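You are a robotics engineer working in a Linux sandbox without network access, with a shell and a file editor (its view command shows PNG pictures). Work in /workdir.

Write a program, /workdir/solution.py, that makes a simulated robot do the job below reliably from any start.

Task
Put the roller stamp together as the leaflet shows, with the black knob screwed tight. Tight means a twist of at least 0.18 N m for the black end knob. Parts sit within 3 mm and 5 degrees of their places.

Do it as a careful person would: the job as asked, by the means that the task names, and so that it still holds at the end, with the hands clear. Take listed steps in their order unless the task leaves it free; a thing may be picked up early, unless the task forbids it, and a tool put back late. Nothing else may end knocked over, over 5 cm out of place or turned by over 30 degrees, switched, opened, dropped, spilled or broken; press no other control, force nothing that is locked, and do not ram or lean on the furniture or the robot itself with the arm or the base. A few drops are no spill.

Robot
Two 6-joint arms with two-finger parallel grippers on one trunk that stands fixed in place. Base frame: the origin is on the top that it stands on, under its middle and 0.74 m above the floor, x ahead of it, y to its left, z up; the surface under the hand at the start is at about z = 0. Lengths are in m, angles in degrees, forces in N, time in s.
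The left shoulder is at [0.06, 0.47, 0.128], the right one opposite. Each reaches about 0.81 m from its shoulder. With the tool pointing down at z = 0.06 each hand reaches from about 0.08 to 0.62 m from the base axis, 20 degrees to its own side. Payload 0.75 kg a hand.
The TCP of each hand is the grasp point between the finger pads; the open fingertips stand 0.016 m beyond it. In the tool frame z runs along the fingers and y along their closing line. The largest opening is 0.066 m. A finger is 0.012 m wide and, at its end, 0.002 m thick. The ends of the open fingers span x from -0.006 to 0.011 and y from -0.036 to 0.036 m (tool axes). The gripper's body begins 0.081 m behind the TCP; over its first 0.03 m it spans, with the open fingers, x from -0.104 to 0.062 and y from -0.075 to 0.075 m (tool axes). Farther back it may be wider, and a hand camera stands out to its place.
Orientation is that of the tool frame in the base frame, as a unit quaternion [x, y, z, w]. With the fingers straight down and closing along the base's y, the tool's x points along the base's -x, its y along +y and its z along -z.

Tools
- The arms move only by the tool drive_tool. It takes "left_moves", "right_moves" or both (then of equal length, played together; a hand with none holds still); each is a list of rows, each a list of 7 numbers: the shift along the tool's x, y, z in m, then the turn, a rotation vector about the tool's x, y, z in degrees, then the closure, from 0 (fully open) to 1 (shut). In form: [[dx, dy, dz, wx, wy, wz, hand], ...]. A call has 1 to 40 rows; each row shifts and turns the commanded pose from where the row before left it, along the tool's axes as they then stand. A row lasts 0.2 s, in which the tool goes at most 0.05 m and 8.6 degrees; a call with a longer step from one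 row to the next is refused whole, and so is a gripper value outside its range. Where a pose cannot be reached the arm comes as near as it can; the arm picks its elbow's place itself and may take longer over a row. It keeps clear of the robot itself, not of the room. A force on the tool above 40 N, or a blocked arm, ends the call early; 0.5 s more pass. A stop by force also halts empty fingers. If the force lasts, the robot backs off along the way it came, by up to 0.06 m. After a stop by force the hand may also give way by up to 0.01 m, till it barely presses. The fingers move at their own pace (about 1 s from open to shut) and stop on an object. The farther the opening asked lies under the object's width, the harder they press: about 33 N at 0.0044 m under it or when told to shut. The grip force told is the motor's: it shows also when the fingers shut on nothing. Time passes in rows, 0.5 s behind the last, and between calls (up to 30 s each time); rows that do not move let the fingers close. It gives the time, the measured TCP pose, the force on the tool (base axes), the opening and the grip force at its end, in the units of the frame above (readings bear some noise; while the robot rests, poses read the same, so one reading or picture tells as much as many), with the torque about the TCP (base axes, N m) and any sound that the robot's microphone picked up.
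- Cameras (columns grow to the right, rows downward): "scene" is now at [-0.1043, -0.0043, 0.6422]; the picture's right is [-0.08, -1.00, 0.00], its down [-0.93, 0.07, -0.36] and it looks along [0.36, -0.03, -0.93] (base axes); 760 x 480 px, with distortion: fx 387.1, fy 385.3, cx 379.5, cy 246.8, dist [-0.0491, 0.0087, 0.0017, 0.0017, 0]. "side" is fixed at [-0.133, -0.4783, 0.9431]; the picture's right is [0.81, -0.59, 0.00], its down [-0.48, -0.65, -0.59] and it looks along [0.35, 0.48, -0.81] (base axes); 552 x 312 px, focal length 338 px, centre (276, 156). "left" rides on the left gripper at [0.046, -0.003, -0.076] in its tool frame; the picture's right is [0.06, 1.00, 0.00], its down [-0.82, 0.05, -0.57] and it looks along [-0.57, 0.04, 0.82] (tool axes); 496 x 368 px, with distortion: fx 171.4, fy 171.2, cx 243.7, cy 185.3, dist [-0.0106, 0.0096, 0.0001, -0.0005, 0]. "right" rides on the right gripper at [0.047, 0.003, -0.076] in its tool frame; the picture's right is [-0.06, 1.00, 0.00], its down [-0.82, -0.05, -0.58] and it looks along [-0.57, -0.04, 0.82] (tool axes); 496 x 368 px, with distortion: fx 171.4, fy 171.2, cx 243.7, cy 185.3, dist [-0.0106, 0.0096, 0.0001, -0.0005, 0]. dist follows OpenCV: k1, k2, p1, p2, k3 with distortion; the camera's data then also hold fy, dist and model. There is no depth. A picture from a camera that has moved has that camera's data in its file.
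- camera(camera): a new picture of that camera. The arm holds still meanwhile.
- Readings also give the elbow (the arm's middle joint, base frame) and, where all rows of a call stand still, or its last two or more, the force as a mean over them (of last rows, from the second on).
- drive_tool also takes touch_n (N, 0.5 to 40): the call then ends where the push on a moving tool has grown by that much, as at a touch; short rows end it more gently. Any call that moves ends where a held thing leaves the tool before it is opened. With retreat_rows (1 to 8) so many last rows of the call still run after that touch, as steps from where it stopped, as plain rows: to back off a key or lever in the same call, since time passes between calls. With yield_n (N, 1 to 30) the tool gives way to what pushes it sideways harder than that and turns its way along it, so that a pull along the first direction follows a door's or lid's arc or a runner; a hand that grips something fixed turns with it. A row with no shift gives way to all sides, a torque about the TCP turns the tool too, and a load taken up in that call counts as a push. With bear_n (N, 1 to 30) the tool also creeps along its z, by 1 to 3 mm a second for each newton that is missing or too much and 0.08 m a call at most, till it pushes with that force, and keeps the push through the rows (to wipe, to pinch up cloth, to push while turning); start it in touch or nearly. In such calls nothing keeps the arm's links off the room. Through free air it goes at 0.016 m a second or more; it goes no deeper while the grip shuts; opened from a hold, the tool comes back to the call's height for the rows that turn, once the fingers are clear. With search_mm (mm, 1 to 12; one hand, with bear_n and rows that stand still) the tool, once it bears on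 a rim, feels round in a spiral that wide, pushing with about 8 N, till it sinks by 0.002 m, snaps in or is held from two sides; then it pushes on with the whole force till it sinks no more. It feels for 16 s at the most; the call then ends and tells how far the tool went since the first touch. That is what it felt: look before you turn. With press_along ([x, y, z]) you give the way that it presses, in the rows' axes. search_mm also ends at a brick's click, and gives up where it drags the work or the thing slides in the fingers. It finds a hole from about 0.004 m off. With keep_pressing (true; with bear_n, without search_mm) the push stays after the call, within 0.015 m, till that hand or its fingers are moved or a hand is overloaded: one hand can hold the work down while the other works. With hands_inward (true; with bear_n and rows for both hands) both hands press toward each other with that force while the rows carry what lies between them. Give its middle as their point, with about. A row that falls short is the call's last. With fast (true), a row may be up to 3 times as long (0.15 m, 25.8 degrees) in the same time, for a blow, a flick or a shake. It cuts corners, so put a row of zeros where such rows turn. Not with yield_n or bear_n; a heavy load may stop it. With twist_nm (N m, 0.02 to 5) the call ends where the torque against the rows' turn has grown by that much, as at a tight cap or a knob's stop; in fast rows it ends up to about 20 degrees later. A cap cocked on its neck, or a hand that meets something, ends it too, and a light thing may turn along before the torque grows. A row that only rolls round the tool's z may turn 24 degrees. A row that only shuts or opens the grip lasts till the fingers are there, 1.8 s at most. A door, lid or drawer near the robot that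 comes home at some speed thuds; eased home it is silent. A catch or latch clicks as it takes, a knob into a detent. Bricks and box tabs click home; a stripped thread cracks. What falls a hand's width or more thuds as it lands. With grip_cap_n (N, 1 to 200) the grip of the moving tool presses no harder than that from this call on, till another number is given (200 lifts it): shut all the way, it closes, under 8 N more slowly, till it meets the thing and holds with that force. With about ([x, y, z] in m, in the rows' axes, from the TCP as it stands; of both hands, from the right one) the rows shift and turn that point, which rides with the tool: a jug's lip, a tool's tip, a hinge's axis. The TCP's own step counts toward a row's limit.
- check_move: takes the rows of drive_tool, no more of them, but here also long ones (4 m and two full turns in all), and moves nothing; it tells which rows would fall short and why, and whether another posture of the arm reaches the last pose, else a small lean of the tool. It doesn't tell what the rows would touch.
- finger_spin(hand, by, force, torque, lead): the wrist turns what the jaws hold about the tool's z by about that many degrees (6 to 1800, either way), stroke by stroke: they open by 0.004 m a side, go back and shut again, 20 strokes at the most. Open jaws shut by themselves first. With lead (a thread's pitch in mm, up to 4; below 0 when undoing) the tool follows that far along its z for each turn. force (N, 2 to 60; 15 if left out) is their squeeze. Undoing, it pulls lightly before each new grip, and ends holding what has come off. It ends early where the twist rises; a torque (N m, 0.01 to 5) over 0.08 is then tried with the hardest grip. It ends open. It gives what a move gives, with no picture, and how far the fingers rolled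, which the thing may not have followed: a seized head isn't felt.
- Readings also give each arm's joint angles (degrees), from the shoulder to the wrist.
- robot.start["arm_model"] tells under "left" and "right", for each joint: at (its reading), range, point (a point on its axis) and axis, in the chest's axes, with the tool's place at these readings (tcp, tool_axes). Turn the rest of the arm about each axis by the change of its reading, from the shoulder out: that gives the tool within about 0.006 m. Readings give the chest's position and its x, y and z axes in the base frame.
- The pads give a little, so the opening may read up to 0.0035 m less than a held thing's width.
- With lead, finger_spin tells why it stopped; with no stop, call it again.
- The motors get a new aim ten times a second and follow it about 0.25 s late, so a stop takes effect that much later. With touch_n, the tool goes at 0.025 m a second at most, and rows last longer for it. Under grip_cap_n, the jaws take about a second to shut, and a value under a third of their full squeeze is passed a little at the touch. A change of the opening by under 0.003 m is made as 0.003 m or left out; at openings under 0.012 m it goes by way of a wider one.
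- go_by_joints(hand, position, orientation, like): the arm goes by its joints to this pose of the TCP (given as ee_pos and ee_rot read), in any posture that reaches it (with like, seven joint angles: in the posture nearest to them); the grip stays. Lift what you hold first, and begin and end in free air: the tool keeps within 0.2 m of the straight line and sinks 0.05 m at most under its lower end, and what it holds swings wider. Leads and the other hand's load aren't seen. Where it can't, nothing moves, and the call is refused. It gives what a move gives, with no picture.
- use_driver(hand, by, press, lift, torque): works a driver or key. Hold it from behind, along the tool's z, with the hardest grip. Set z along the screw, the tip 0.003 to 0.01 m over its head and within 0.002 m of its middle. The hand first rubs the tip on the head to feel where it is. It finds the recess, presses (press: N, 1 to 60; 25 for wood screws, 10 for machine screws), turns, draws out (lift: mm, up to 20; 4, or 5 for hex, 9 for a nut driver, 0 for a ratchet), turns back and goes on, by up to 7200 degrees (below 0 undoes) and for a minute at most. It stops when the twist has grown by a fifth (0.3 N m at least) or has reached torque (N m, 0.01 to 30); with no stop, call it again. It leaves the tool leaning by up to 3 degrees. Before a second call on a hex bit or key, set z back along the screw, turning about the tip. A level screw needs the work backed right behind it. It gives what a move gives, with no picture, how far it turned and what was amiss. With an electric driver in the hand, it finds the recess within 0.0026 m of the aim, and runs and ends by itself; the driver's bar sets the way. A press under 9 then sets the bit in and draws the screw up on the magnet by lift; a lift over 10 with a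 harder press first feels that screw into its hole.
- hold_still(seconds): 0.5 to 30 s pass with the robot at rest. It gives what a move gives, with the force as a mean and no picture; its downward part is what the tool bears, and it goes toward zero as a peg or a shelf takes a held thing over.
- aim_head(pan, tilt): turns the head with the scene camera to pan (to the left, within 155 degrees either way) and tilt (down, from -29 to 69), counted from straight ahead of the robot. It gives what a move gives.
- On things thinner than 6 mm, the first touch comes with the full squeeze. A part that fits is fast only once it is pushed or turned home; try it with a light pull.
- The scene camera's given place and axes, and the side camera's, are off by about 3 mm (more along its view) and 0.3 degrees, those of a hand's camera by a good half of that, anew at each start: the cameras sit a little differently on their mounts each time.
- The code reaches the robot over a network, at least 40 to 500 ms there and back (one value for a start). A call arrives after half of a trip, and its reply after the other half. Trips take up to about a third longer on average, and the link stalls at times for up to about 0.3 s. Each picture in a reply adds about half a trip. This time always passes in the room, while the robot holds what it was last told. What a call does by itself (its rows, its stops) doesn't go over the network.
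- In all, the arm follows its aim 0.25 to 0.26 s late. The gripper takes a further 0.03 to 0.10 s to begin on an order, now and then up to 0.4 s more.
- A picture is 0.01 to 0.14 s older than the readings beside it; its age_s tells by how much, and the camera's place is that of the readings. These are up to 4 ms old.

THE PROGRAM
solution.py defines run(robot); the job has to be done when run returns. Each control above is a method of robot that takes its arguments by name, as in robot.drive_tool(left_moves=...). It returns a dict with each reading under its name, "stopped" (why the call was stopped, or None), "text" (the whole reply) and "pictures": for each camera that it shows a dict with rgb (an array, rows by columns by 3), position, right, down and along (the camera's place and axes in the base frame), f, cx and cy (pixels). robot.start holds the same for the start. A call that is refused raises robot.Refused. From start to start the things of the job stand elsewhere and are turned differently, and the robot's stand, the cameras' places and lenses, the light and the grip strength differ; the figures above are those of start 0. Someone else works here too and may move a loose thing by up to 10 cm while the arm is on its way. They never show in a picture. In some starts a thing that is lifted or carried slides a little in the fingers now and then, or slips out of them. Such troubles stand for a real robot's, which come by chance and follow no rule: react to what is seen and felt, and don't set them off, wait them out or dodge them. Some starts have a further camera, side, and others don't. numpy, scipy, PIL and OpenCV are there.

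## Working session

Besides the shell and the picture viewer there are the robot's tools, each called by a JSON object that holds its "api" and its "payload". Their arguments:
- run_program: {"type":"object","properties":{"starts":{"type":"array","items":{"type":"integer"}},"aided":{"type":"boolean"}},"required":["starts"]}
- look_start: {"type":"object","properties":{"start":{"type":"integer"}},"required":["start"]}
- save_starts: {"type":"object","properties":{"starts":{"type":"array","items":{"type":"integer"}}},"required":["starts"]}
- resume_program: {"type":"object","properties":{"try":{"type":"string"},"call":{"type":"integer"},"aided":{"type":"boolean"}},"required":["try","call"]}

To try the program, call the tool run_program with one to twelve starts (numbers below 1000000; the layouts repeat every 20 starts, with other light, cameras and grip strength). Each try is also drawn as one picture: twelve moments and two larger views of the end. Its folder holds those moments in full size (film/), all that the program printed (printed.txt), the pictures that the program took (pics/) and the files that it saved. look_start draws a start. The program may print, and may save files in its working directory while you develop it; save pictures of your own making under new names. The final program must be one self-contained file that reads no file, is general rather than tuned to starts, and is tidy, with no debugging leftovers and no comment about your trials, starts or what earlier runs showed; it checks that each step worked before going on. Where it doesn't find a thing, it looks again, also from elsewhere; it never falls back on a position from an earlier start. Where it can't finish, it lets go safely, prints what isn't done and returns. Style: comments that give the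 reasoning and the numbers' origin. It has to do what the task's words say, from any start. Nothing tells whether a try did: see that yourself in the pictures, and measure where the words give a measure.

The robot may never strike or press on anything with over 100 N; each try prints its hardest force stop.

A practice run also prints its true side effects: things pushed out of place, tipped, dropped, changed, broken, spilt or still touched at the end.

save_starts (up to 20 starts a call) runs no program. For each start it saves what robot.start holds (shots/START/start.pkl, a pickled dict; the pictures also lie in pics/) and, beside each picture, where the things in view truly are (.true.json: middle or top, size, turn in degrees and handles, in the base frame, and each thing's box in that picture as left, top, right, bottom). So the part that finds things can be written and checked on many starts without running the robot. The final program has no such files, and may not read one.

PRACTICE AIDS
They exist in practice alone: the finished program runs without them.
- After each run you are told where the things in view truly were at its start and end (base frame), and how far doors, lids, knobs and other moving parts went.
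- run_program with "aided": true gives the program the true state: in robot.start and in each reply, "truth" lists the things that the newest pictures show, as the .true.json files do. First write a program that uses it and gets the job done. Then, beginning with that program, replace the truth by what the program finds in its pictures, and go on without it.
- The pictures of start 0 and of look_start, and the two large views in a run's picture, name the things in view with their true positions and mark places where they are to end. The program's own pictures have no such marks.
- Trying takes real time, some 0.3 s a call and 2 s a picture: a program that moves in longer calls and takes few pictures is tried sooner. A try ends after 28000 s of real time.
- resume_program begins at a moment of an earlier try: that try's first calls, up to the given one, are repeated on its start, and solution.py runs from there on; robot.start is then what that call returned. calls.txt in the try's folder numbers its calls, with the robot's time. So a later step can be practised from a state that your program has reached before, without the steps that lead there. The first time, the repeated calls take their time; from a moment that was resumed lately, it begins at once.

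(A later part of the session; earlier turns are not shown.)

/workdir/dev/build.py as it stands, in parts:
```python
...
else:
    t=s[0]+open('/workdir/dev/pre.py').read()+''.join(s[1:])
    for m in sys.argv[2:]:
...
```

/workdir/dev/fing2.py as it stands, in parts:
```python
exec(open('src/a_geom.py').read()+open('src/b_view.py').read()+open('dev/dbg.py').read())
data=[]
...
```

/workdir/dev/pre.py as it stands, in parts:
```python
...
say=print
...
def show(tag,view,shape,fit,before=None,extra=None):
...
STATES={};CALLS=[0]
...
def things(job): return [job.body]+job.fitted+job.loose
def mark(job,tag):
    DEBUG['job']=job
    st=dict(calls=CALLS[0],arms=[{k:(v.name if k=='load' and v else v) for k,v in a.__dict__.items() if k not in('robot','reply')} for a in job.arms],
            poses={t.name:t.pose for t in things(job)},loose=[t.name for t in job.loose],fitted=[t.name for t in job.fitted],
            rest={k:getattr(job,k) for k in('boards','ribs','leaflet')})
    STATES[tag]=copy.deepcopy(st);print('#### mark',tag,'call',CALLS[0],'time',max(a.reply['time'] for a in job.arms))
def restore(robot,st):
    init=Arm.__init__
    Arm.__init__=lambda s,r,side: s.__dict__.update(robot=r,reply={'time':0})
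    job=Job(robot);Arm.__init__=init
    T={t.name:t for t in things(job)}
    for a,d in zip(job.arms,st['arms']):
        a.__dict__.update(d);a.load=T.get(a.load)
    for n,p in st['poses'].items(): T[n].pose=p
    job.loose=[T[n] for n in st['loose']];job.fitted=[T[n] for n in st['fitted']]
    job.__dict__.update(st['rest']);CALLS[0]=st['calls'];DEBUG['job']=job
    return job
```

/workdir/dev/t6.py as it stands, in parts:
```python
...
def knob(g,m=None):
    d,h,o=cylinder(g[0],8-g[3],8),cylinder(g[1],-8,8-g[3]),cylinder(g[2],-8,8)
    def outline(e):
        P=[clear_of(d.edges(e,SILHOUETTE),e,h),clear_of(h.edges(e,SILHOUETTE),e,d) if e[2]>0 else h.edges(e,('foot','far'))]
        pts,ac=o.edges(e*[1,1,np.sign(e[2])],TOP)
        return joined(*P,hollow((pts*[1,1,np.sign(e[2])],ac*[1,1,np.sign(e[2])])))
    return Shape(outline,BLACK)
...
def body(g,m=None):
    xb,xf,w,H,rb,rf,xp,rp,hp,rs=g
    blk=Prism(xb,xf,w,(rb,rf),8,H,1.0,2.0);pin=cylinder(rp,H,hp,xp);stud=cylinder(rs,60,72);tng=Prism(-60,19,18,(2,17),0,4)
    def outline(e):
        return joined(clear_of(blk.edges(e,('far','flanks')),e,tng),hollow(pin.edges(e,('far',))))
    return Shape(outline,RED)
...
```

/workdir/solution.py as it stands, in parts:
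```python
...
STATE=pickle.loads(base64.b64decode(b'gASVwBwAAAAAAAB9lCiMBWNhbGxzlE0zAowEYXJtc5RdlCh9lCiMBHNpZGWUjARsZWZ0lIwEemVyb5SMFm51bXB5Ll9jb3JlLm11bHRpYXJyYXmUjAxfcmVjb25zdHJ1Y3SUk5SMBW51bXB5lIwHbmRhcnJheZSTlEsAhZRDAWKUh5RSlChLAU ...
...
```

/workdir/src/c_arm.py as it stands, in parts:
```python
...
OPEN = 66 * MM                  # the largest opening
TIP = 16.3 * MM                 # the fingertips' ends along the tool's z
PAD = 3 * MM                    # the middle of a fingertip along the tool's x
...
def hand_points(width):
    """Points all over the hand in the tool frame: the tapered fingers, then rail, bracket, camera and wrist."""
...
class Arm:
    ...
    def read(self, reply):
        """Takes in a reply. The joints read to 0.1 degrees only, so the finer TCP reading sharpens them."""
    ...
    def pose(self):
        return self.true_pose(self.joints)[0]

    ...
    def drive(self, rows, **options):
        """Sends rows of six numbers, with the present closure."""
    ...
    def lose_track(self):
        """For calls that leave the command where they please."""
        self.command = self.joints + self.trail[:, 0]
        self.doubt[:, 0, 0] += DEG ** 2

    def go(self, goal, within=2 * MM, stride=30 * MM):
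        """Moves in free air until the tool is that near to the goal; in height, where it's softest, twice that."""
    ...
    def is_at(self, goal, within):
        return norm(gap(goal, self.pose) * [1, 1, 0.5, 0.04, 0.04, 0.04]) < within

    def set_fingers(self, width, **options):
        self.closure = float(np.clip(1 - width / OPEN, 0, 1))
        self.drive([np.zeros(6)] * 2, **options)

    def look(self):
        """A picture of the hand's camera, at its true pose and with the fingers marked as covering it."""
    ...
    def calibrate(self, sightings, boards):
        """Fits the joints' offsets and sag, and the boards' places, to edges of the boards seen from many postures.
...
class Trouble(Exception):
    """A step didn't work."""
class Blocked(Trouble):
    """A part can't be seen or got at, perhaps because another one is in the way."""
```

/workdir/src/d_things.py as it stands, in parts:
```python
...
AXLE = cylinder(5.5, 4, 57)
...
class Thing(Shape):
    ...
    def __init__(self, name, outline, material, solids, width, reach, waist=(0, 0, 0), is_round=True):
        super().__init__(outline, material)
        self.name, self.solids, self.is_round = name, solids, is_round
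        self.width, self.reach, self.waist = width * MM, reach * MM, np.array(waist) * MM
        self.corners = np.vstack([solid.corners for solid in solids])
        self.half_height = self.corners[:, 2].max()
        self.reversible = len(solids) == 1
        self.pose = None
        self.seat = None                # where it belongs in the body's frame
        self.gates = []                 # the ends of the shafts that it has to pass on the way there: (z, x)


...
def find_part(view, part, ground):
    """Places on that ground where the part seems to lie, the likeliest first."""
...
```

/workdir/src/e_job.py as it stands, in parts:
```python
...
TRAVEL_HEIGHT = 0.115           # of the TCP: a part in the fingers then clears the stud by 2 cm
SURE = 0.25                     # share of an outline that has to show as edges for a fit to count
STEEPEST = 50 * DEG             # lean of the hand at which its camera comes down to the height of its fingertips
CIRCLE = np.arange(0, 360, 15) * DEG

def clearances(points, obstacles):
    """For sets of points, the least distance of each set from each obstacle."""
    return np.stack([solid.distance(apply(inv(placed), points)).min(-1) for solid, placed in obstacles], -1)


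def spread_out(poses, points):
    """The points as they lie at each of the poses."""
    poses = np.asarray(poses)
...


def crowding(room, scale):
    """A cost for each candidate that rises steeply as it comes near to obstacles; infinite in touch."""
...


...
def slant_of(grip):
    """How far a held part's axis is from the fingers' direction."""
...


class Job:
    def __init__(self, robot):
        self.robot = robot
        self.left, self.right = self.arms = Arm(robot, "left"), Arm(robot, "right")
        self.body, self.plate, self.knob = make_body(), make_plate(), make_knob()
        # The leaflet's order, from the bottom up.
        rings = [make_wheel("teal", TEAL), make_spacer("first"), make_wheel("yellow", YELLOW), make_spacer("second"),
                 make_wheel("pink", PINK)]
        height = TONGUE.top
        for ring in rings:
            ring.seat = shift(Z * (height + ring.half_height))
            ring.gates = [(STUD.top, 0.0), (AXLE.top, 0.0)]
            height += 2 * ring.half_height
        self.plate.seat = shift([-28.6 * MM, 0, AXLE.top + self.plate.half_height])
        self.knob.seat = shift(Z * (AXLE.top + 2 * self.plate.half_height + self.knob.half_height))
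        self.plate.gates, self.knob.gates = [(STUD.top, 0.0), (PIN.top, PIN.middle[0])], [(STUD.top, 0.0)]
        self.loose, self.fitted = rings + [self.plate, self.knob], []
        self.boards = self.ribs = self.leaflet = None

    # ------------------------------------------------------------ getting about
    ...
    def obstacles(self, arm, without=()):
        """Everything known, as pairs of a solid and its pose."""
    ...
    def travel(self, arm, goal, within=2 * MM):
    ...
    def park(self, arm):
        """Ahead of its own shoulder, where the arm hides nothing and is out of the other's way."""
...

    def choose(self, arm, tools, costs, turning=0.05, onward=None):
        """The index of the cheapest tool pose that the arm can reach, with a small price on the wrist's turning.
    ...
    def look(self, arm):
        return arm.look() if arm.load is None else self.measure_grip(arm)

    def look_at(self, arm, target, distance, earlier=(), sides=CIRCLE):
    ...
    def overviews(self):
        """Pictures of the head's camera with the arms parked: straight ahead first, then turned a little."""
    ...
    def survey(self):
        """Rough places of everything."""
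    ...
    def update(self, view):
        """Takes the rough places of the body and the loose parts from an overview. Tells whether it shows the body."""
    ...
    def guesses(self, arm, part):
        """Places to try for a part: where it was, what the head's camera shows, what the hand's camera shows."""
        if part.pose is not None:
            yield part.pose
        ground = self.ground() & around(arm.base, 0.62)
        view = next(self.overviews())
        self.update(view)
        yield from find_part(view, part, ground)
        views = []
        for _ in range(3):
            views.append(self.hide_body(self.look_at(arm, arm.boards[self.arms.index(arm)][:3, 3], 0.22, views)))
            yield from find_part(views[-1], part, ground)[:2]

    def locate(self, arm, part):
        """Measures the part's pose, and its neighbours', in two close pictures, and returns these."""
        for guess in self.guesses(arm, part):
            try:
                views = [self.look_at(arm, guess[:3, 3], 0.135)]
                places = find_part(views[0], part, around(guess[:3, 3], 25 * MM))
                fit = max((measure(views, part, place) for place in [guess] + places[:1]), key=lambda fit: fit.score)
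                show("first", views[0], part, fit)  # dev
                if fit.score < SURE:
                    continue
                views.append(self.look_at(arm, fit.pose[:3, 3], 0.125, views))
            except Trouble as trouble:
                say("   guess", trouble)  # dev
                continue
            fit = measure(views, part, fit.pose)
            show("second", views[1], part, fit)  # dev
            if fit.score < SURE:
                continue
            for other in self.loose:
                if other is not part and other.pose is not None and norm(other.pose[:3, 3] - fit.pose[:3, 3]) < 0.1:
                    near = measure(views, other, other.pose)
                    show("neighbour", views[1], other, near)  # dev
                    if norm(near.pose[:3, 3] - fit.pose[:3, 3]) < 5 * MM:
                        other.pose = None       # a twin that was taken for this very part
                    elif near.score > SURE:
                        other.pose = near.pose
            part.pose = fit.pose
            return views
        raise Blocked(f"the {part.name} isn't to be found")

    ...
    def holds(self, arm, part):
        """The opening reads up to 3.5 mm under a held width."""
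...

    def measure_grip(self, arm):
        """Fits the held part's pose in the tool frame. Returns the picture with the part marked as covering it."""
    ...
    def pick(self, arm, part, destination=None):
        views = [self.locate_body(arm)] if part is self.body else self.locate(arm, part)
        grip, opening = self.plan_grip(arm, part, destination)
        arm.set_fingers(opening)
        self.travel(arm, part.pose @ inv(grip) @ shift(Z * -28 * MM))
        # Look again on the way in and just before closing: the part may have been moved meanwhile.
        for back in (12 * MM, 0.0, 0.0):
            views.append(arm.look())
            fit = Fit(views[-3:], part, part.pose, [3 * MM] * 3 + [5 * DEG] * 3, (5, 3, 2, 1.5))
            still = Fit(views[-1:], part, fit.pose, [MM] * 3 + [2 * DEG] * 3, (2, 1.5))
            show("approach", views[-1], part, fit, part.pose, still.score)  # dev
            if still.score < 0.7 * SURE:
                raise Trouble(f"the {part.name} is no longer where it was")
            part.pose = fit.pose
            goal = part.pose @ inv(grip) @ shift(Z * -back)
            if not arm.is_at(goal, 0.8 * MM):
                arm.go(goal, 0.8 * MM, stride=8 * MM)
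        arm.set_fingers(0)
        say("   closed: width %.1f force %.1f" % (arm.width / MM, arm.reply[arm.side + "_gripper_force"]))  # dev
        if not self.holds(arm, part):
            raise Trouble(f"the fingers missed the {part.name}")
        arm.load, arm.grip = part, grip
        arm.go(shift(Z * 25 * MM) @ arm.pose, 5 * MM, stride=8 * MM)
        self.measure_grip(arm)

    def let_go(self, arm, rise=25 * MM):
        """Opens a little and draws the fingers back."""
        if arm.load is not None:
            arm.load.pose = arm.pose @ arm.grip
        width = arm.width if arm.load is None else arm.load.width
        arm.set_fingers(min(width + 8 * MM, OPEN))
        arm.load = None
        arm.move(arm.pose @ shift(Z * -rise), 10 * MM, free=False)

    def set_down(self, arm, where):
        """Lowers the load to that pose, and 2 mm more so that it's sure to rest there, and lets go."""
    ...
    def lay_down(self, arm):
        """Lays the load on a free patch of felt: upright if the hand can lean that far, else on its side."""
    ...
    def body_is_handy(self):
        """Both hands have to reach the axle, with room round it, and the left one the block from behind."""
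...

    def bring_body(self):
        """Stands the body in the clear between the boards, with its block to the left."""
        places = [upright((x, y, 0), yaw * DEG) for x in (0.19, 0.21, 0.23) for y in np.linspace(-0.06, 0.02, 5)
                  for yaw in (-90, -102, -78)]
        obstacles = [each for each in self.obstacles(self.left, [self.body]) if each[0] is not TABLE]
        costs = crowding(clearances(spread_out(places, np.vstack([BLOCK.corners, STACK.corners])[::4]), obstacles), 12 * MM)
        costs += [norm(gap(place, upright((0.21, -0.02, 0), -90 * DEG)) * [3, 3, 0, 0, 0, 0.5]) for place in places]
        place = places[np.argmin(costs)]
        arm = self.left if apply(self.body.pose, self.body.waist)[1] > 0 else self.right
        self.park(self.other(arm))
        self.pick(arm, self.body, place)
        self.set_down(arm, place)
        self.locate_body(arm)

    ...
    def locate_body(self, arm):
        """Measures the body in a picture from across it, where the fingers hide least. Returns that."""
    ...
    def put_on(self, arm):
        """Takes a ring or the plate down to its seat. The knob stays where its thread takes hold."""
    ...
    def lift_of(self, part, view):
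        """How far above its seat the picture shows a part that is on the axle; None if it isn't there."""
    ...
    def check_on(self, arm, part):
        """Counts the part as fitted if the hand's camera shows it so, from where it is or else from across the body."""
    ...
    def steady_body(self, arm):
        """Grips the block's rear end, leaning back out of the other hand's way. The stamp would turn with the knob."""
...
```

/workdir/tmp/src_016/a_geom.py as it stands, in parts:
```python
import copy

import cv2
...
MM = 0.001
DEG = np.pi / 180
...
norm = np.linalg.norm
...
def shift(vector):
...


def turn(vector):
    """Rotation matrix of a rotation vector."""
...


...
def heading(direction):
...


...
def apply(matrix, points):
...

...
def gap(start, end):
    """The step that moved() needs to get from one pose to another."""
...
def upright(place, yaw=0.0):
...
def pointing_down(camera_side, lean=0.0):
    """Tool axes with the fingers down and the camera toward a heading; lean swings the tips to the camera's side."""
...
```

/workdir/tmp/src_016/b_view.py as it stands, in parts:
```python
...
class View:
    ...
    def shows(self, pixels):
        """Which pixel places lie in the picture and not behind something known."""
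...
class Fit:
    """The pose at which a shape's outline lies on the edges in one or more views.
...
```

```bash
cd /workdir && python - <<'E'
p='src/e_job.py';s=open(p).read()
s+='''
    def choose_stroke(self, arm):
        """The camera's heading at the start of a stroke, such that the hand has room and the wrist range for all of it."""
        tools = [self.over_knob(side) for side in CIRCLE]
        sweep = np.vstack([hand_points(arm.width) @ turn(Z * angle).T for angle in np.linspace(0, STROKE, 7)])
        costs = crowding(clearances(spread_out(tools, sweep), self.obstacles(arm, [self.body])), 20 * MM)
        for i, joints in enumerate(map(arm.solve, tools)):
            if joints is None or joints[5] + STROKE > arm.limits[1, 5] - 8 * DEG:
                costs[i] = np.inf
        return CIRCLE[self.choose(arm, tools, costs, 0.02)]

    def over_knob(self, side, ahead=0.0):
        """The tool's pose with the knob that far along its x, and the fingertips 2 mm past the knob's rim."""
        return pose(pointing_down(side), self.knob.pose[:3, 3] + Z * (TIP - 4.2 * MM)) @ shift(X * -ahead)

    def measure_knob(self, arm, spread):
        view = arm.look()
        fit = Fit([view], self.knob, self.knob.pose, [spread, spread, MM, DEG, DEG, DEG],
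                  (16, 12, 8, 5, 3, 2, 1.5) if spread > 3 * MM else (5, 3, 2, 1.5))
        show("knob", view, self.knob, fit, self.knob.pose)  # dev
        if fit.score < 0.8 * SURE:
            raise Trouble("the knob isn't on the stud")
        self.knob.pose = upright(fit.pose[:3, 3])

    def grip_knob(self, arm):
        arm.set_fingers(0)
        if not self.holds(arm, self.knob):
            raise Trouble("the fingers missed the knob")

    def stroke(self, arm, side):
        """Turns the knob by one stroke of the wrist. Tells whether it ran onto its seat."""
        self.measure_knob(arm, 1.5 * MM)
        if not arm.is_at(self.over_knob(side), 1.3 * MM):
            arm.go(self.over_knob(side), 1.2 * MM)
        self.grip_knob(arm)
        start = arm.joints[5]
        stopped = arm.roll(STROKE, twist_nm=0.15)
        say("   stroke", round((arm.joints[5] - start) / DEG), stopped, arm.reply[arm.side + "_torque"], arm.reply[arm.side + "_ft_force"], arm.pose[:3, 3] / MM)  # dev
        self.knob.pose[2, 3] -= PITCH * (arm.joints[5] - start) / (2 * np.pi)
        arm.set_fingers(self.knob.width + 10 * MM)
        arm.roll(start - arm.joints[5])
        return bool(stopped)

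    def draw_tight(self, arm, side):
        """Turns the knob on in small steps, and returns the twist that it took.

        The wrist's own friction, some 0.1 N m, is read first with open fingers and taken off.
        Single readings scatter by 0.025 N m, so three in a row are averaged.
        """
        def twist():
            arm.roll(2 * DEG)
            return -np.dot(arm.reply[arm.side + "_torque"], arm.pose[:3, 2])

        arm.go(self.over_knob(side, PAD), MM)
        friction = np.mean([twist() for _ in range(7)][1:])
        self.grip_knob(arm)
        twists, best = [], 0.0
        while len(twists) < 25 and best < 1.45 * TIGHT:
            twists.append(twist() - friction)
            best = max(best, np.sum(twists[-3:]) / 3)
        say("   tight: friction %.2f" % friction, np.round(twists, 2), arm.reply[self.other(arm).side + "_torque"])  # dev
        arm.set_fingers(self.knob.width + 10 * MM)
        arm.go(self.over_knob(side), 1.2 * MM)
        return best

    def tighten(self):
        arm, holder = self.right, self.left
        self.steady_body(holder)
        self.knob.pose = upright(np.r_[self.body.pose[:2, 3], self.knob.pose[2, 3]])
        arm.set_fingers(self.knob.width + 10 * MM)
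        side = self.choose_stroke(arm)
        # The body was last measured by the other arm, which may see it several millimetres elsewhere.
        self.travel(arm, shift(Z * 20 * MM) @ self.over_knob(side), 3 * MM)
        self.measure_knob(arm, 6 * MM)
        arm.go(shift(Z * 12 * MM) @ self.over_knob(side), MM, 5 * MM)
        # From where it takes hold, the knob has 6 mm of thread to go: 18 strokes.
        for _ in range(26):
            if self.stroke(arm, side):
                self.twist = max(self.twist, self.draw_tight(arm, side))
                if self.twist > 1.2 * TIGHT:
                    break
        self.let_go(arm)
        self.let_go(holder, 40 * MM)
        self.park(holder)
        view = self.locate_body(arm)
        lifts = [self.lift_of(part, view) for part in (self.plate, self.knob)]
        if any(lift is None or lift > 3 * MM for lift in lifts) or self.twist < 1.2 * TIGHT:
            self.twist = 0.0
            raise Trouble("the knob isn't tight on the side plate")

    # ------------------------------------------------------------ the order of things

    def arm_for(self, part):
        """The arm on the part's side, with the other one parked. Wheels are laid out on the board without ribs."""
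        if part.pose is None:
            arm = self.arms[self.ribs[0] ^ part.name.endswith("wheel")]
        else:
            arm = self.left if apply(part.pose, part.waist)[1] > 0 else self.right
        self.park(self.other(arm))
        return arm

    def clear_way(self, part):
        """Lays aside the part that most likely covers or crowds this one: its nearest neighbour, else the largest."""
        arm = self.arm_for(part)
        others = [each for each in self.loose if each is not part and each not in self.laid_aside
                  and each.pose is not None and each.pose[1, 3] * arm.base[1] > 0]
        if others:
            other = min(others, key=lambda each: -each.corners.max() if part.pose is None else norm(gap(part.pose, each.pose)[:3]))
            self.laid_aside.append(other)
            self.pick(arm, other)
            self.lay_down(arm)

    def step(self):
        """Does the next thing that is due."""
        if not self.body_is_handy():
            return self.bring_body()
        if not self.loose:
            return self.tighten()
        part = self.loose[0]
        arm = self.arm_for(part)
        try:
            self.pick(arm, part)
        except Blocked as trouble:
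            print(f"Looking for something in the way: {trouble}.")
            return self.clear_way(part)
        mark(self, "put %s %d" % (part.name, len(STATES)))  # dev
        # What could only be had aslant is laid flat, to be picked up afresh.
        if slant_of(arm.grip) > 17 * DEG:
            return self.lay_down(arm)
        self.put_on(arm)
        self.check_on(arm, part)

    def free_hand(self, arm):
        """Leaves the hand empty and open, without dropping what it still holds."""
        arm.drive([np.zeros(6)] * 2)
        part = arm.load
        if part is self.body and arm.width > 3 * MM:
            held = arm.pose @ arm.grip
            self.set_down(arm, upright(held[:3, 3] * [1, 1, 0], heading(held[:3, 0])))
        elif part is not None and arm.width > 3 * MM:
            self.lay_down(arm)
        elif arm.closure == 1 or arm.pose[2, 3] < TRAVEL_HEIGHT - 15 * MM:
            self.let_go(arm)
            # A part that slipped over the axle may have found its seat by itself.
            if part in self.loose[:1] and norm(gap(self.body.pose @ part.seat, part.pose)[:2]) < 20 * MM:
                self.check_on(arm, part)

    def recover(self):
        for arm in self.arms:
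            self.free_hand(arm)
        if not any(self.update(view) for view in self.overviews()):
            raise Trouble("the body isn't to be seen upright")

    def assemble(self):
        """Works until the knob is tight. After a mishap it frees the hands, looks round and goes on from there."""
        mishaps, upset = 0, False
        for _ in range(45):
            try:
                if upset:
                    self.recover()
                    upset = False
                mark(self, "step %d" % len(STATES))  # dev
                self.step()
            except (Trouble, self.robot.Refused) as trouble:
                print(f"Mishap: {trouble}.")
                mishaps, upset = mishaps + 1, True
            if self.twist > 0 and not upset or mishaps > 12:
                return

    def finish(self):
        """Leaves both hands empty and away from the work, and says how far the job has got."""
        for action in (self.free_hand, self.park):
            for arm in self.arms:
                try:
                    action(arm)
                except (Trouble, self.robot.Refused) as trouble:
                    print(f"While clearing the {arm.side} hand: {trouble}.")
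        if self.loose:
            print("Not done: still to go on, in this order: " + ", ".join(part.name for part in self.loose) + ".")
        elif self.twist < 1.2 * TIGHT:
            print("Not done: the knob is on, but not known to be tight.")
        else:
            print(f"Done: the stamp is together, and the knob took {self.twist:.2f} N m.")


def run(robot):
    job = Job(robot)
    DEBUG["job"] = job  # dev
    try:
        job.survey()
        for arm in job.arms:
            job.calibrate(arm)
        job.assemble()
    except (Trouble, robot.Refused) as trouble:
        print(f"Can't begin: {trouble}.")
    job.finish()
'''
s=s.replace('''        self.boards = self.ribs = self.leaflet = None
''','''        self.laid_aside = []
        self.twist = 0.0                # that the knob has been seen to take
        self.boards = self.ribs = self.leaflet = None
''')
s=s.replace('''CIRCLE = np.arange''','''TIGHT = 0.18                    # N m, from the task
PITCH = 1 * MM                  # of the stud's M6 thread
STROKE = 120 * DEG              # a roll of the wrist that keeps the camera's bracket away from the other hand
CIRCLE = np.arange''')
s=s.replace('''        arm = self.left if apply(self.body.pose, self.body.waist)[1] > 0 else self.right
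        self.park(self.other(arm))
''','''        arm = self.arm_for(self.body)
''')
s=s.replace('''        yield from find_part(view, part, ground)
        views = []
''','''        yield from find_part(view, part, ground)
        if part is self.loose[0] and part.was_held:
            yield self.body.pose @ shift([part.seat[0, 3], 0, AXLE.top + 3 * MM + part.half_height])
        views = []
''')
s=s.replace('''"""Places to try for a part: where it was, what the head's camera shows, what the hand's camera shows."""''','''"""Places to try for a part: where it was, what the head's camera shows, the stud, what the hand's camera shows."""''')
s=s.replace('''        raise Blocked(f"the {part.name} isn't to be found")''','''        part.pose = None
        raise Blocked(f"the {part.name} isn't to be found")''')
s=s.replace('''        arm.load, arm.grip = part, grip
''','''        arm.load, arm.grip, part.was_held = part, grip, True
''')
s=s.replace('''[3 * MM] * 3 + [5 * DEG] * 3, (5, 3, 2, 1.5))
            still''','''spread, (5, 3, 2, 1.5))
            still''')
s=s.replace('''        # Look again on the way in and''','''        spread = [3 * MM] * 3 + ([0.3 * DEG] * 2 + [3 * DEG] if part is self.body else [5 * DEG] * 3)
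        # Look again on the way in and''')
s=s.replace('''        self.measure_grip(arm)
        tool = pose(arm.pose''','''        with contextlib.suppress(Trouble):      # what sits askew beyond measuring has to be put down all the same
            self.measure_grip(arm)
        tool = pose(arm.pose''')
s=s.replace('''        width = arm.width if arm.load is None else arm.load.width
        arm.set_fingers(min(width + 8 * MM, OPEN))
''','''        if arm.closure == 1:
            arm.set_fingers(min(max(arm.width + 10 * MM, 35 * MM), OPEN))
''')
open(p,'w').write(s)

p='src/d_things.py';s=open(p).read()
s=s.replace('''        self.pose = None
''','''        self.pose, self.was_held = None, False
''')
open(p,'w').write(s)
p='src/a_geom.py';s=open(p).read()
s=s.replace('import copy\n','import contextlib\nimport copy\n')
open(p,'w').write(s)
p='src/c_arm.py';s=open(p).read()
s=s.replace('''    def set_fingers(self, width, **options):
        self.closure = float(np.clip(1 - width / OPEN, 0, 1))
        self.drive([np.zeros(6)] * 2, **options)
''','''    def roll(self, angle, **options):
        """Turns the last joint alone, which leaves the others where friction holds them. Tells whether it was stopped."""
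        count = int(abs(angle) / (15 * DEG)) + 1
        stopped = self.drive([[0, 0, 0, 0, 0, angle / count / DEG]] * count + [np.zeros(6)] * 2, **options)
        self.command = self.command + [0, 0, 0, 0, 0, angle]
        if stopped:
            self.lose_track()
        return stopped

    def set_fingers(self, width):
        self.closure = float(np.clip(1 - width / OPEN, 0, 1))
        self.drive([np.zeros(6)] * 2)
''')
open(p,'w').write(s)
p='dev/pre.py';s=open(p).read()
s=s.replace("for k in('boards','ribs','leaflet')})","for k in('boards','ribs','leaflet','twist')},held=[t.name for t in things(job) if t.was_held],aside=[t.name for t in job.laid_aside])")
s=s.replace("    job.__dict__.update(st['rest'])","    for n in st.get('held',[]): T[n].was_held=True\n    job.laid_aside=[T[n] for n in st.get('aside',[])]\n    job.__dict__.update(st['rest'])")
open(p,'w').write(s)
E
cat > dev/go.py <<'E'
KEEP=True
_whole=run
def run(robot):
    if 'STATE' not in globals(): return _whole(robot)
    job=restore(robot,STATE)
    for arm in job.arms:
        if arm.load is not None:
            try:
                part=arm.load
                if slant_of(arm.grip)>17*DEG: job.lay_down(arm)
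                else: job.put_on(arm);job.check_on(arm,part)
            except Trouble as t: print('Mishap',t);job.recover()
    job.assemble();job.finish()
E
python dev/build.py dev dev/go.py "019_start1:engaged"
```

```text
resume 019_start1 call 421
```

{"api": "resume_program", "payload": {"try": "019_start1", "call": 421, "aided": true}}

```text
start 1: the program ran to its end; ended at 1024 s after 200 calls; force stops 0; side effects: none; picture: runs/023_start1/film.png
truly, at the start (base frame, m): roller stamp body middle [0.187, 0.054, 0.036], turned -142.0 degrees; teal dot wheel middle [0.203, 0.326, 0.014], turned -66.0 degrees; white spacer middle [0.274, -0.16, 0.01], turned 66.0 degrees; yellow star wheel middle [0.337, 0.296, 0.015], turned 105.0 degrees; white spacer middle [0.297, -0.254, 0.013], turned -113.0 degrees; pink heart wheel middle [0.217, 0.189, 0.015], turned -140.0 degrees; side plate middle [0.201, -0.217, 0.012], turned 59.0 degrees; black end knob middle [0.181, -0.332, 0.017], turned -66.0 degrees; spacer board middle [0.254, -0.256, 0.009], turned -94.0 degrees; roller stamp leaflet middle [0.519, -0.103, 0.133], turned -90.0 degrees; wheel board middle [0.262, 0.225, 0.005], turned -95.0 degrees
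truly, at the end (base frame, m): roller stamp body middle [0.2, 0.021, 0.036], turned -90.0 degrees; teal dot wheel middle [0.199, -0.027, 0.01], turned -55.0 degrees; yellow star wheel middle [0.199, -0.027, 0.03], turned 54.0 degrees; pink heart wheel middle [0.199, -0.027, 0.05], turned 34.0 degrees; side plate middle [0.2, 0.001, 0.059], turned 90.0 degrees; black end knob middle [0.199, -0.027, 0.07], turned -176.0 degrees; spacer board middle [0.254, -0.256, 0.009], turned -94.0 degrees; wheel board middle [0.262, 0.225, 0.005], turned -95.0 degrees; roller stamp leaflet middle [0.519, -0.103, 0.133], turned -90.0 degrees
t 0 | moved [-0.04 -0.25  0.33  0.02  0.05 -0.  ]
   stroke 119 None [0.01, 0.16, 0.11] [1.1, -0.6, 3.2] [201.68 -27.32  83.31]
  [24] knob knob score 0.37 n 86 at [201.43 -27.18  71.32] tilt 0.1 | err [3.43 0.82 0.32] true tilt 0 | moved [-0.2   0.23  0.16 -0.04  0.04 -0.01]
   stroke 120 None [-0.16, 0.15, 0.14] [1.9, 3.4, 0.3] [203.01 -26.69  84.54]
  [25] knob knob score 0.37 n 86 at [202.8  -26.96  71.65] tilt 0.0 | err [ 3.8   0.04 -0.35] true tilt 0 | moved [ 1.37  0.22  0.66  0.03 -0.   -0.  ]
   stroke 119 None [-0.16, 0.1, 0.12] [1.5, 0.8, 3.7] [202.59 -26.73  82.98]
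  [26] knob knob score 0.38 n 86 at [202.35 -27.24  71.13] tilt 0.1 | err [ 3.35 -0.24  0.13] true tilt 0 | moved [-0.45 -0.28 -0.19  0.05  0.04 -0.01]
   stroke 119 None [-0.15, 0.07, 0.2] [2.9, 3.6, 4.0] [202.71 -26.24  82.39]
  [27] knob knob score 0.37 n 86 at [202.27 -26.98  70.68] tilt 0.1 | err [3.27 0.02 0.68] true tilt 0 | moved [-0.08  0.26 -0.12 -0.02  0.07 -0.  ]
   stroke 119 None [0.0, 0.0, 0.17] [1.9, 6.3, -0.4] [202.19 -26.07  82.25]
  [28] knob knob score 0.38 n 86 at [201.97 -27.16  70.27] tilt 0.1 | err [2.97 0.84 0.27] true tilt 0 | moved [-0.29 -0.18 -0.07 -0.01  0.07  0.  ]
   stroke 119 None [-0.17, 0.17, 0.14] [2.3, 4.9, -0.3] [202.36 -26.69  83.87]
  [29] knob knob score 0.38 n 86 at [202.32 -27.3   70.01] tilt 0.1 | err [3.32 0.7  0.01] true tilt 0 | moved [ 0.35 -0.14  0.07 -0.    0.11  0.  ]
   stroke 33 stopped in row 4 (right hand): the torque grew by the amount asked; the commanded pose is now the measured one [-0.13, 0.0, -0.24] [0.2, 2.8, 0.9] [202.7  -26.88  81.76]
   tight: friction 0.13 [0.07 0.04 0.11 0.12 0.21 0.2  0.3  0.33] [0.06, 0.07, -0.17]
  [30] body body score 0.46 n 61 at [204.72 -28.06   0.1 ] tilt 0.0 | err [ 4.72 -2.06  0.1 ] true tilt 0 yaw err 0.7 | moved [-2.48 -7.01 -0.07 -0.01  0.02  0.22] | [2.53 0.49 0.93 0.2  0.2  1.46]
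  [31] body body score 0.46 n 66 at [204.19 -28.08   0.09] tilt 0.0 | err [ 4.19 -2.08  0.09] true tilt 0 yaw err 0.4 | moved [-0.53 -0.02 -0.01 -0.   -0.   -0.29] | [1.58 0.45 0.91 0.2  0.2  0.92]
  [32] seated side plate score 0.30 n 138 at [203.95   0.47  57.62] tilt 1.3 | err [ 3.95 -0.53 -1.38] true tilt 0 yaw err -0.3 | moved [-0.04 -0.04 -1.97  1.28  0.09 -0.71]
  [33] seated knob score 0.37 n 86 at [203.4  -27.6   68.46] tilt 0.9 | err [ 4.4  -0.6  -1.54] true tilt 0 | moved [-0.81  0.5  -1.63  0.75 -0.41 -0.22]
Done: the stamp is together, and the knob took 0.27 N m.
#### mark end call 621 time 1024.3
```

```bash
cd /workdir && cut -c1-200 runs/023_start1/printed.txt | head -50
```

```text
#### mark step 0 call 421 time 0
  [0] body body score 0.46 n 132 at [210.11 -20.93  -0.07] tilt 0.1 | err [ 3.93  5.06 -0.07] true tilt 0 yaw err 0.2 | moved [-0.91  5.41 -0.14 -0.01 -0.05 -0.57] | [0.62 0.56 0.84 0.2  0.18 0.36]
  [1] body body score 0.44 n 133 at [210.01 -20.91  -0.06] tilt 0.1 | err [ 3.83  5.08 -0.06] true tilt 0 yaw err 0.2 | moved [-0.1   0.02  0.01  0.    0.   -0.06] | [0.65 0.55 0.83 0.2  0.18 0.38]
  [2] body body score 0.33 n 140 at [210.24 -21.26  -0.06] tilt 0.0 | err [ 4.06  4.74 -0.06] true tilt 0 yaw err 0.5 | moved [ 0.23 -0.35 -0.    0.01  0.02  0.29] | [0.5  0.44 0.72 0.19 0.19 0.31]
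  [3] body body score 0.33 n 140 at [211.08 -22.49   0.3 ] tilt 0.0 | err [4.9 3.5 0.3] true tilt 0 yaw err 1.4 | moved [ 0.84 -1.23  0.37  0.03  0.04  0.93] | [0.41 0.37 0.59 0.19 0.19 0.24]
  [4] knob knob score 0.40 n 86 at [209.74 -25.63  76.11] tilt 0.1 | err [3.74 0.37 0.11] true tilt 0 | moved [-1.34 -3.14 -0.06  0.01  0.08 -0.01]
  [5] knob knob score 0.39 n 86 at [209.8  -25.49  75.99] tilt 0.1 | err [ 3.8   0.51 -0.01] true tilt 0 | moved [ 0.06  0.14 -0.12 -0.08  0.11  0.  ]
   stroke 119 None [-0.16, 0.01, 0.14] [-0.3, -3.3, 2.5] [210.71 -25.56  88.04]
  [6] knob knob score 0.41 n 86 at [210.1  -24.81  75.6 ] tilt 0.2 | err [3.1  0.19 0.6 ] true tilt 0 | moved [ 0.31  0.68 -0.05 -0.04  0.15 -0.  ]
   stroke 119 None [0.2, 0.05, 0.1] [-0.3, -1.4, 0.5] [206.19 -24.63  86.53]
  [7] knob knob score 0.07 n 86 at [210.23 -24.64  75.31] tilt 0.0 | err [7.23 1.36 0.31] true tilt 0 | moved [ 0.13  0.17  0.04 -0.02 -0.   -0.  ]
Mishap: the knob isn't on the stud.
   find body 0.99 (array([210., -23.]), np.float64(-90.00000000000001))
#### mark step 1 call 464 time 737.6
  [8] body body score 0.48 n 125 at [206.52 -20.06   0.04] tilt 0.1 | err [2.52 4.94 0.04] true tilt 0 yaw err -0.4 | moved [-3.68  2.13  0.04 -0.01 -0.07 -1.38] | [0.62 0.6  0.82 0.2  0.19 0.36]
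  [9] body body score 0.44 n 128 at [206.22 -19.99  -0.13] tilt 0.1 | err [ 2.22  5.01 -0.13] true tilt 0 yaw err -0.5 | moved [-0.3   0.07 -0.17 -0.01  0.   -0.18] | [0.64 0.59 0.83 0.2  0.18 0.37]
  [10] body body score 0.32 n 139 at [206.44 -20.57  -0.23] tilt 0.0 | err [ 2.44  4.43 -0.23] true tilt 0 yaw err -0.2 | moved [ 0.21 -0.58 -0.11  0.01  0.03  0.28] | [0.53 0.43 0.72 0.19 0.19 0.33]
  [11] body body score 0.30 n 137 at [207.2  -21.06   0.17] tilt 0.0 | err [3.2  3.94 0.17] true tilt 0 yaw err 0.5 | moved [ 0.77 -0.49  0.4   0.03  0.03  0.76] | [0.6  0.36 0.6  0.19 0.19 0.37]
  [12] knob knob score 0.38 n 86 at [206.69 -25.64  75.14] tilt 0.1 | err [3.69 0.36 0.14] true tilt 0 | moved [-0.51 -4.58 -0.14 -0.02  0.12 -0.  ]
  [13] knob knob score 0.39 n 86 at [206.86 -25.87  75.14] tilt 0.2 | err [3.86 0.13 0.14] true tilt 0 | moved [ 0.16 -0.23  0.   -0.08  0.13 -0.01]
   stroke 120 None [-0.17, 0.11, 0.14] [1.6, 6.5, -0.4] [204.62 -25.71  86.06]
  [14] knob knob score 0.41 n 86 at [204.88 -26.41  74.42] tilt 0.1 | err [ 3.88  0.59 -0.58] true tilt 0 | moved [-1.97 -0.54 -0.38 -0.05  0.12 -0.01]
   stroke 119 None [-0.1, 0.21, 0.08] [2.5, 5.2, -0.8] [204.62 -26.14  87.18]
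  [15] knob knob score 0.42 n 86 at [204.65 -26.45  74.09] tilt 0.2 | err [3.65 0.55 0.09] true tilt 0 | moved [-0.23 -0.04 -0.   -0.03  0.17 -0.01]
   stroke 119 None [-0.06, 0.18, 0.14] [0.2, 1.8, 3.7] [204.89 -25.98  86.57]
  [16] knob knob score 0.41 n 86 at [204.64 -26.49  73.89] tilt 0.2 | err [ 3.64  0.51 -0.11] true tilt 0 | moved [-0.   -0.04  0.13 -0.05  0.17 -0.  ]
   stroke 119 None [0.25, 0.09, 0.09] [-1.6, -3.6, -0.1] [204.5  -26.42  83.96]
  [17] knob knob score 0.41 n 86 at [204.3  -26.62  73.52] tilt 0.1 | err [ 3.3   0.38 -0.48] true tilt 0 | moved [-0.35 -0.12 -0.04 -0.04  0.1  -0.  ]
   stroke 119 None [-0.11, -0.03, 0.1] [0.6, 7.1, 0.1] [204.51 -26.2   86.5 ]
  [18] knob knob score 0.41 n 86 at [204.39 -26.81  73.39] tilt 0.1 | err [3.39 0.19 0.39] true tilt 0 | moved [ 0.09 -0.19  0.2  -0.05  0.1  -0.02]
   stroke 119 None [-0.26, 0.16, 0.15] [-0.6, -4.0, 4.6] [204.32 -26.03  85.67]
  [19] knob knob score 0.40 n 85 at [204.24 -26.41  73.1 ] tilt 0.2 | err [3.24 0.59 0.1 ] true tilt 0 | moved [-0.15  0.4   0.04 -0.14  0.13 -0.01]
   stroke 119 None [0.11, 0.09, 0.14] [1.4, 2.8, 0.1] [204.1  -26.95  84.4 ]
  [20] knob knob score 0.40 n 86 at [203.91 -26.68  72.72] tilt 0.2 | err [ 2.91  0.32 -0.28] true tilt 0 | moved [-0.33 -0.27 -0.05 -0.08  0.14 -0.01]
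   stroke 119 None [-0.05, 0.07, 0.12] [-1.3, -5.7, 1.6] [204.41 -26.93  83.59]
  [21] knob knob score 0.36 n 86 at [204.09 -26.66  72.45] tilt 0.1 | err [3.09 0.34 0.45] true tilt 0 | moved [0.18 0.02 0.07 0.03 0.07 0.  ]
   stroke 119 None [-0.11, 0.07, 0.15] [2.3, 7.3, 0.7] [201.49 -26.01  84.07]
  [22] knob knob score 0.35 n 86 at [201.67 -27.17  71.51] tilt 0.1 | err [ 3.67  0.83 -0.49] true tilt 0 | moved [-2.42 -0.5  -0.61 -0.09  0.06 -0.  ]
   stroke 119 None [-0.08, 0.18, 0.11] [2.3, 7.3, -0.7] [201.41 -26.87  84.58]
  [23] knob knob score 0.39 n 86 at [201.63 -27.41  71.5 ] tilt 0.1 | err [ 3.63  0.59 -0.5 ] true tilt 0 | moved [-0.04 -0.25  0.33  0.02  0.05 -0.  ]
   stroke 119 None [0.01, 0.16, 0.11] [1.1, -0.6, 3.2] [201.68 -27.32  83.31]
  [24] knob knob score 0.37 n 86 at [201.43 -27.18  71.32] tilt 0.1 | err [3.43 0.82 0.32] true tilt 0 | moved [-0.2   0.23  0.16 -0.04  0.04 -0.01]
   stroke 120 None [-0.16, 0.15, 0.14] [1.9, 3.4, 0.3] [203.01 -26.69  84.54]
  [25] knob knob score 0.37 n 86 at [202.8  -26.96  71.65] tilt 0.0 | err [ 3.8   0.04 -0.35] true tilt 0 | moved [ 1.37  0.22  0.66  0.03 -0.   -0.  ]
   stroke 119 None [-0.16, 0.1, 0.12] [1.5, 0.8, 3.7] [202.59 -26.73  82.98]
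  [26] knob knob score 0.38 n 86 at [202.35 -27.24  71.13] tilt 0.1 | err [ 3.35 -0.24  0.13] true tilt 0 | moved [-0.45 -0.28 -0.19  0.05  0.04 -0.01]
   stroke 119 None [-0.15, 0.07, 0.2] [2.9, 3.6, 4.0] [202.71 -26.24  82.39]
  [27] knob knob score 0.37 n 86 at [202.27 -26.98  70.68] tilt 0.1 | err [3.27 0.02 0.68] true tilt 0 | moved [-0.08  0.26 -0.12 -0.02  0.07 -0.  ]
   stroke 119 None [0.0, 0.0, 0.17] [1.9, 6.3, -0.4] [202.19 -26.07  82.25]
  [28] knob knob score 0.38 n 86 at [201.97 -27.16  70.27] tilt 0.1 | err [2.97 0.84 0.27] true tilt 0 | moved [-0.29 -0.18 -0.07 -0.01  0.07  0.  ]
```

```bash
cd /workdir && wc -l src/*.py dev/*.py && cat src/a_*.py
```

```text
    79 src/a_geom.py
   248 src/b_view.py
   253 src/c_arm.py
   244 src/d_things.py
   782 src/e_job.py
    37 dev/backl.py
    21 dev/build.py
    22 dev/col.py
    14 dev/dbg.py
    37 dev/e1.py
    51 dev/e2.py
    45 dev/e3.py
    22 dev/e4.py
    19 dev/fing.py
    60 dev/fing2.py
    85 dev/fitbody.py
    61 dev/fitkin.py
    25 dev/fitplay.py
    13 dev/go.py
    18 dev/kf.py
    29 dev/kin.py
    16 dev/lag.py
    24 dev/lay.py
    31 dev/lib0.py
    77 dev/lib1.py
    13 dev/load.py
    18 dev/mont.py
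     6 dev/mv.py
    42 dev/off.py
    75 dev/pre.py
    13 dev/r1.py
    23 dev/r2.py
    29 dev/r3.py
    20 dev/r4.py
    19 dev/r5.py
    29 dev/r6.py
     9 dev/r7.py
    15 dev/r8.py
    10 dev/t1.py
    35 dev/t2.py
     6 dev/t3.py
    62 dev/t4.py
    22 dev/t5.py
    53 dev/t6.py
    30 dev/t7.py
    12 dev/t8.py
    76 dev/vis0.py
    11 dev/z1.py
    10 dev/z2.py
    10 dev/z3.py
    12 dev/z4.py
  2973 total
import contextlib
import copy

import cv2
import numpy as np
from scipy import ndimage
from scipy.optimize import least_squares
from scipy.spatial.transform import Rotation

MM = 0.001
DEG = np.pi / 180
X, Y, Z = np.eye(3)
inv = np.linalg.inv
norm = np.linalg.norm


# ---------------------------------------------------------------- geometry

def unit(v):
    return v / np.maximum(norm(v, axis=-1, keepdims=True), 1e-12)


def pose(rotation=np.eye(3), place=(0, 0, 0)):
    matrix = np.eye(4)
    matrix[:3, :3], matrix[:3, 3] = rotation, place
    return matrix


def shift(vector):
    return pose(place=vector)


def turn(vector):
    """Rotation matrix of a rotation vector."""
    return cv2.Rodrigues(np.asarray(vector, float))[0]


def turn_vector(rotation):
    return Rotation.from_matrix(rotation).as_rotvec()


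def turn_onto(a, b):
    """The smallest rotation that takes direction a to direction b."""
    return turn(unit(np.cross(a, b)) * angle_between(a, b))


def angle_between(a, b):
    return np.arctan2(norm(np.cross(a, b)), np.dot(a, b))


def heading(direction):
    return np.arctan2(direction[1], direction[0])


def wrapped(angle):
    return (angle + np.pi) % (2 * np.pi) - np.pi


def apply(matrix, points):
    return np.asarray(points) @ matrix[:3, :3].T + matrix[:3, 3]


def moved(matrix, step):
    """The pose shifted by step[:3] and turned about its own origin by step[3:], both in base axes."""
    return pose(turn(step[3:6]) @ matrix[:3, :3], matrix[:3, 3] + step[:3])


def gap(start, end):
    """The step that moved() needs to get from one pose to another."""
    return np.r_[end[:3, 3] - start[:3, 3], turn_vector(end[:3, :3] @ start[:3, :3].T)]


def upright(place, yaw=0.0):
    return pose(turn(Z * yaw), place)


def pointing_down(camera_side, lean=0.0):
    """Tool axes with the fingers down and the camera toward a heading; lean swings the tips to the camera's side."""
    return turn(Z * camera_side) @ np.diag([1.0, -1.0, -1.0]) @ turn(Y * lean)
```

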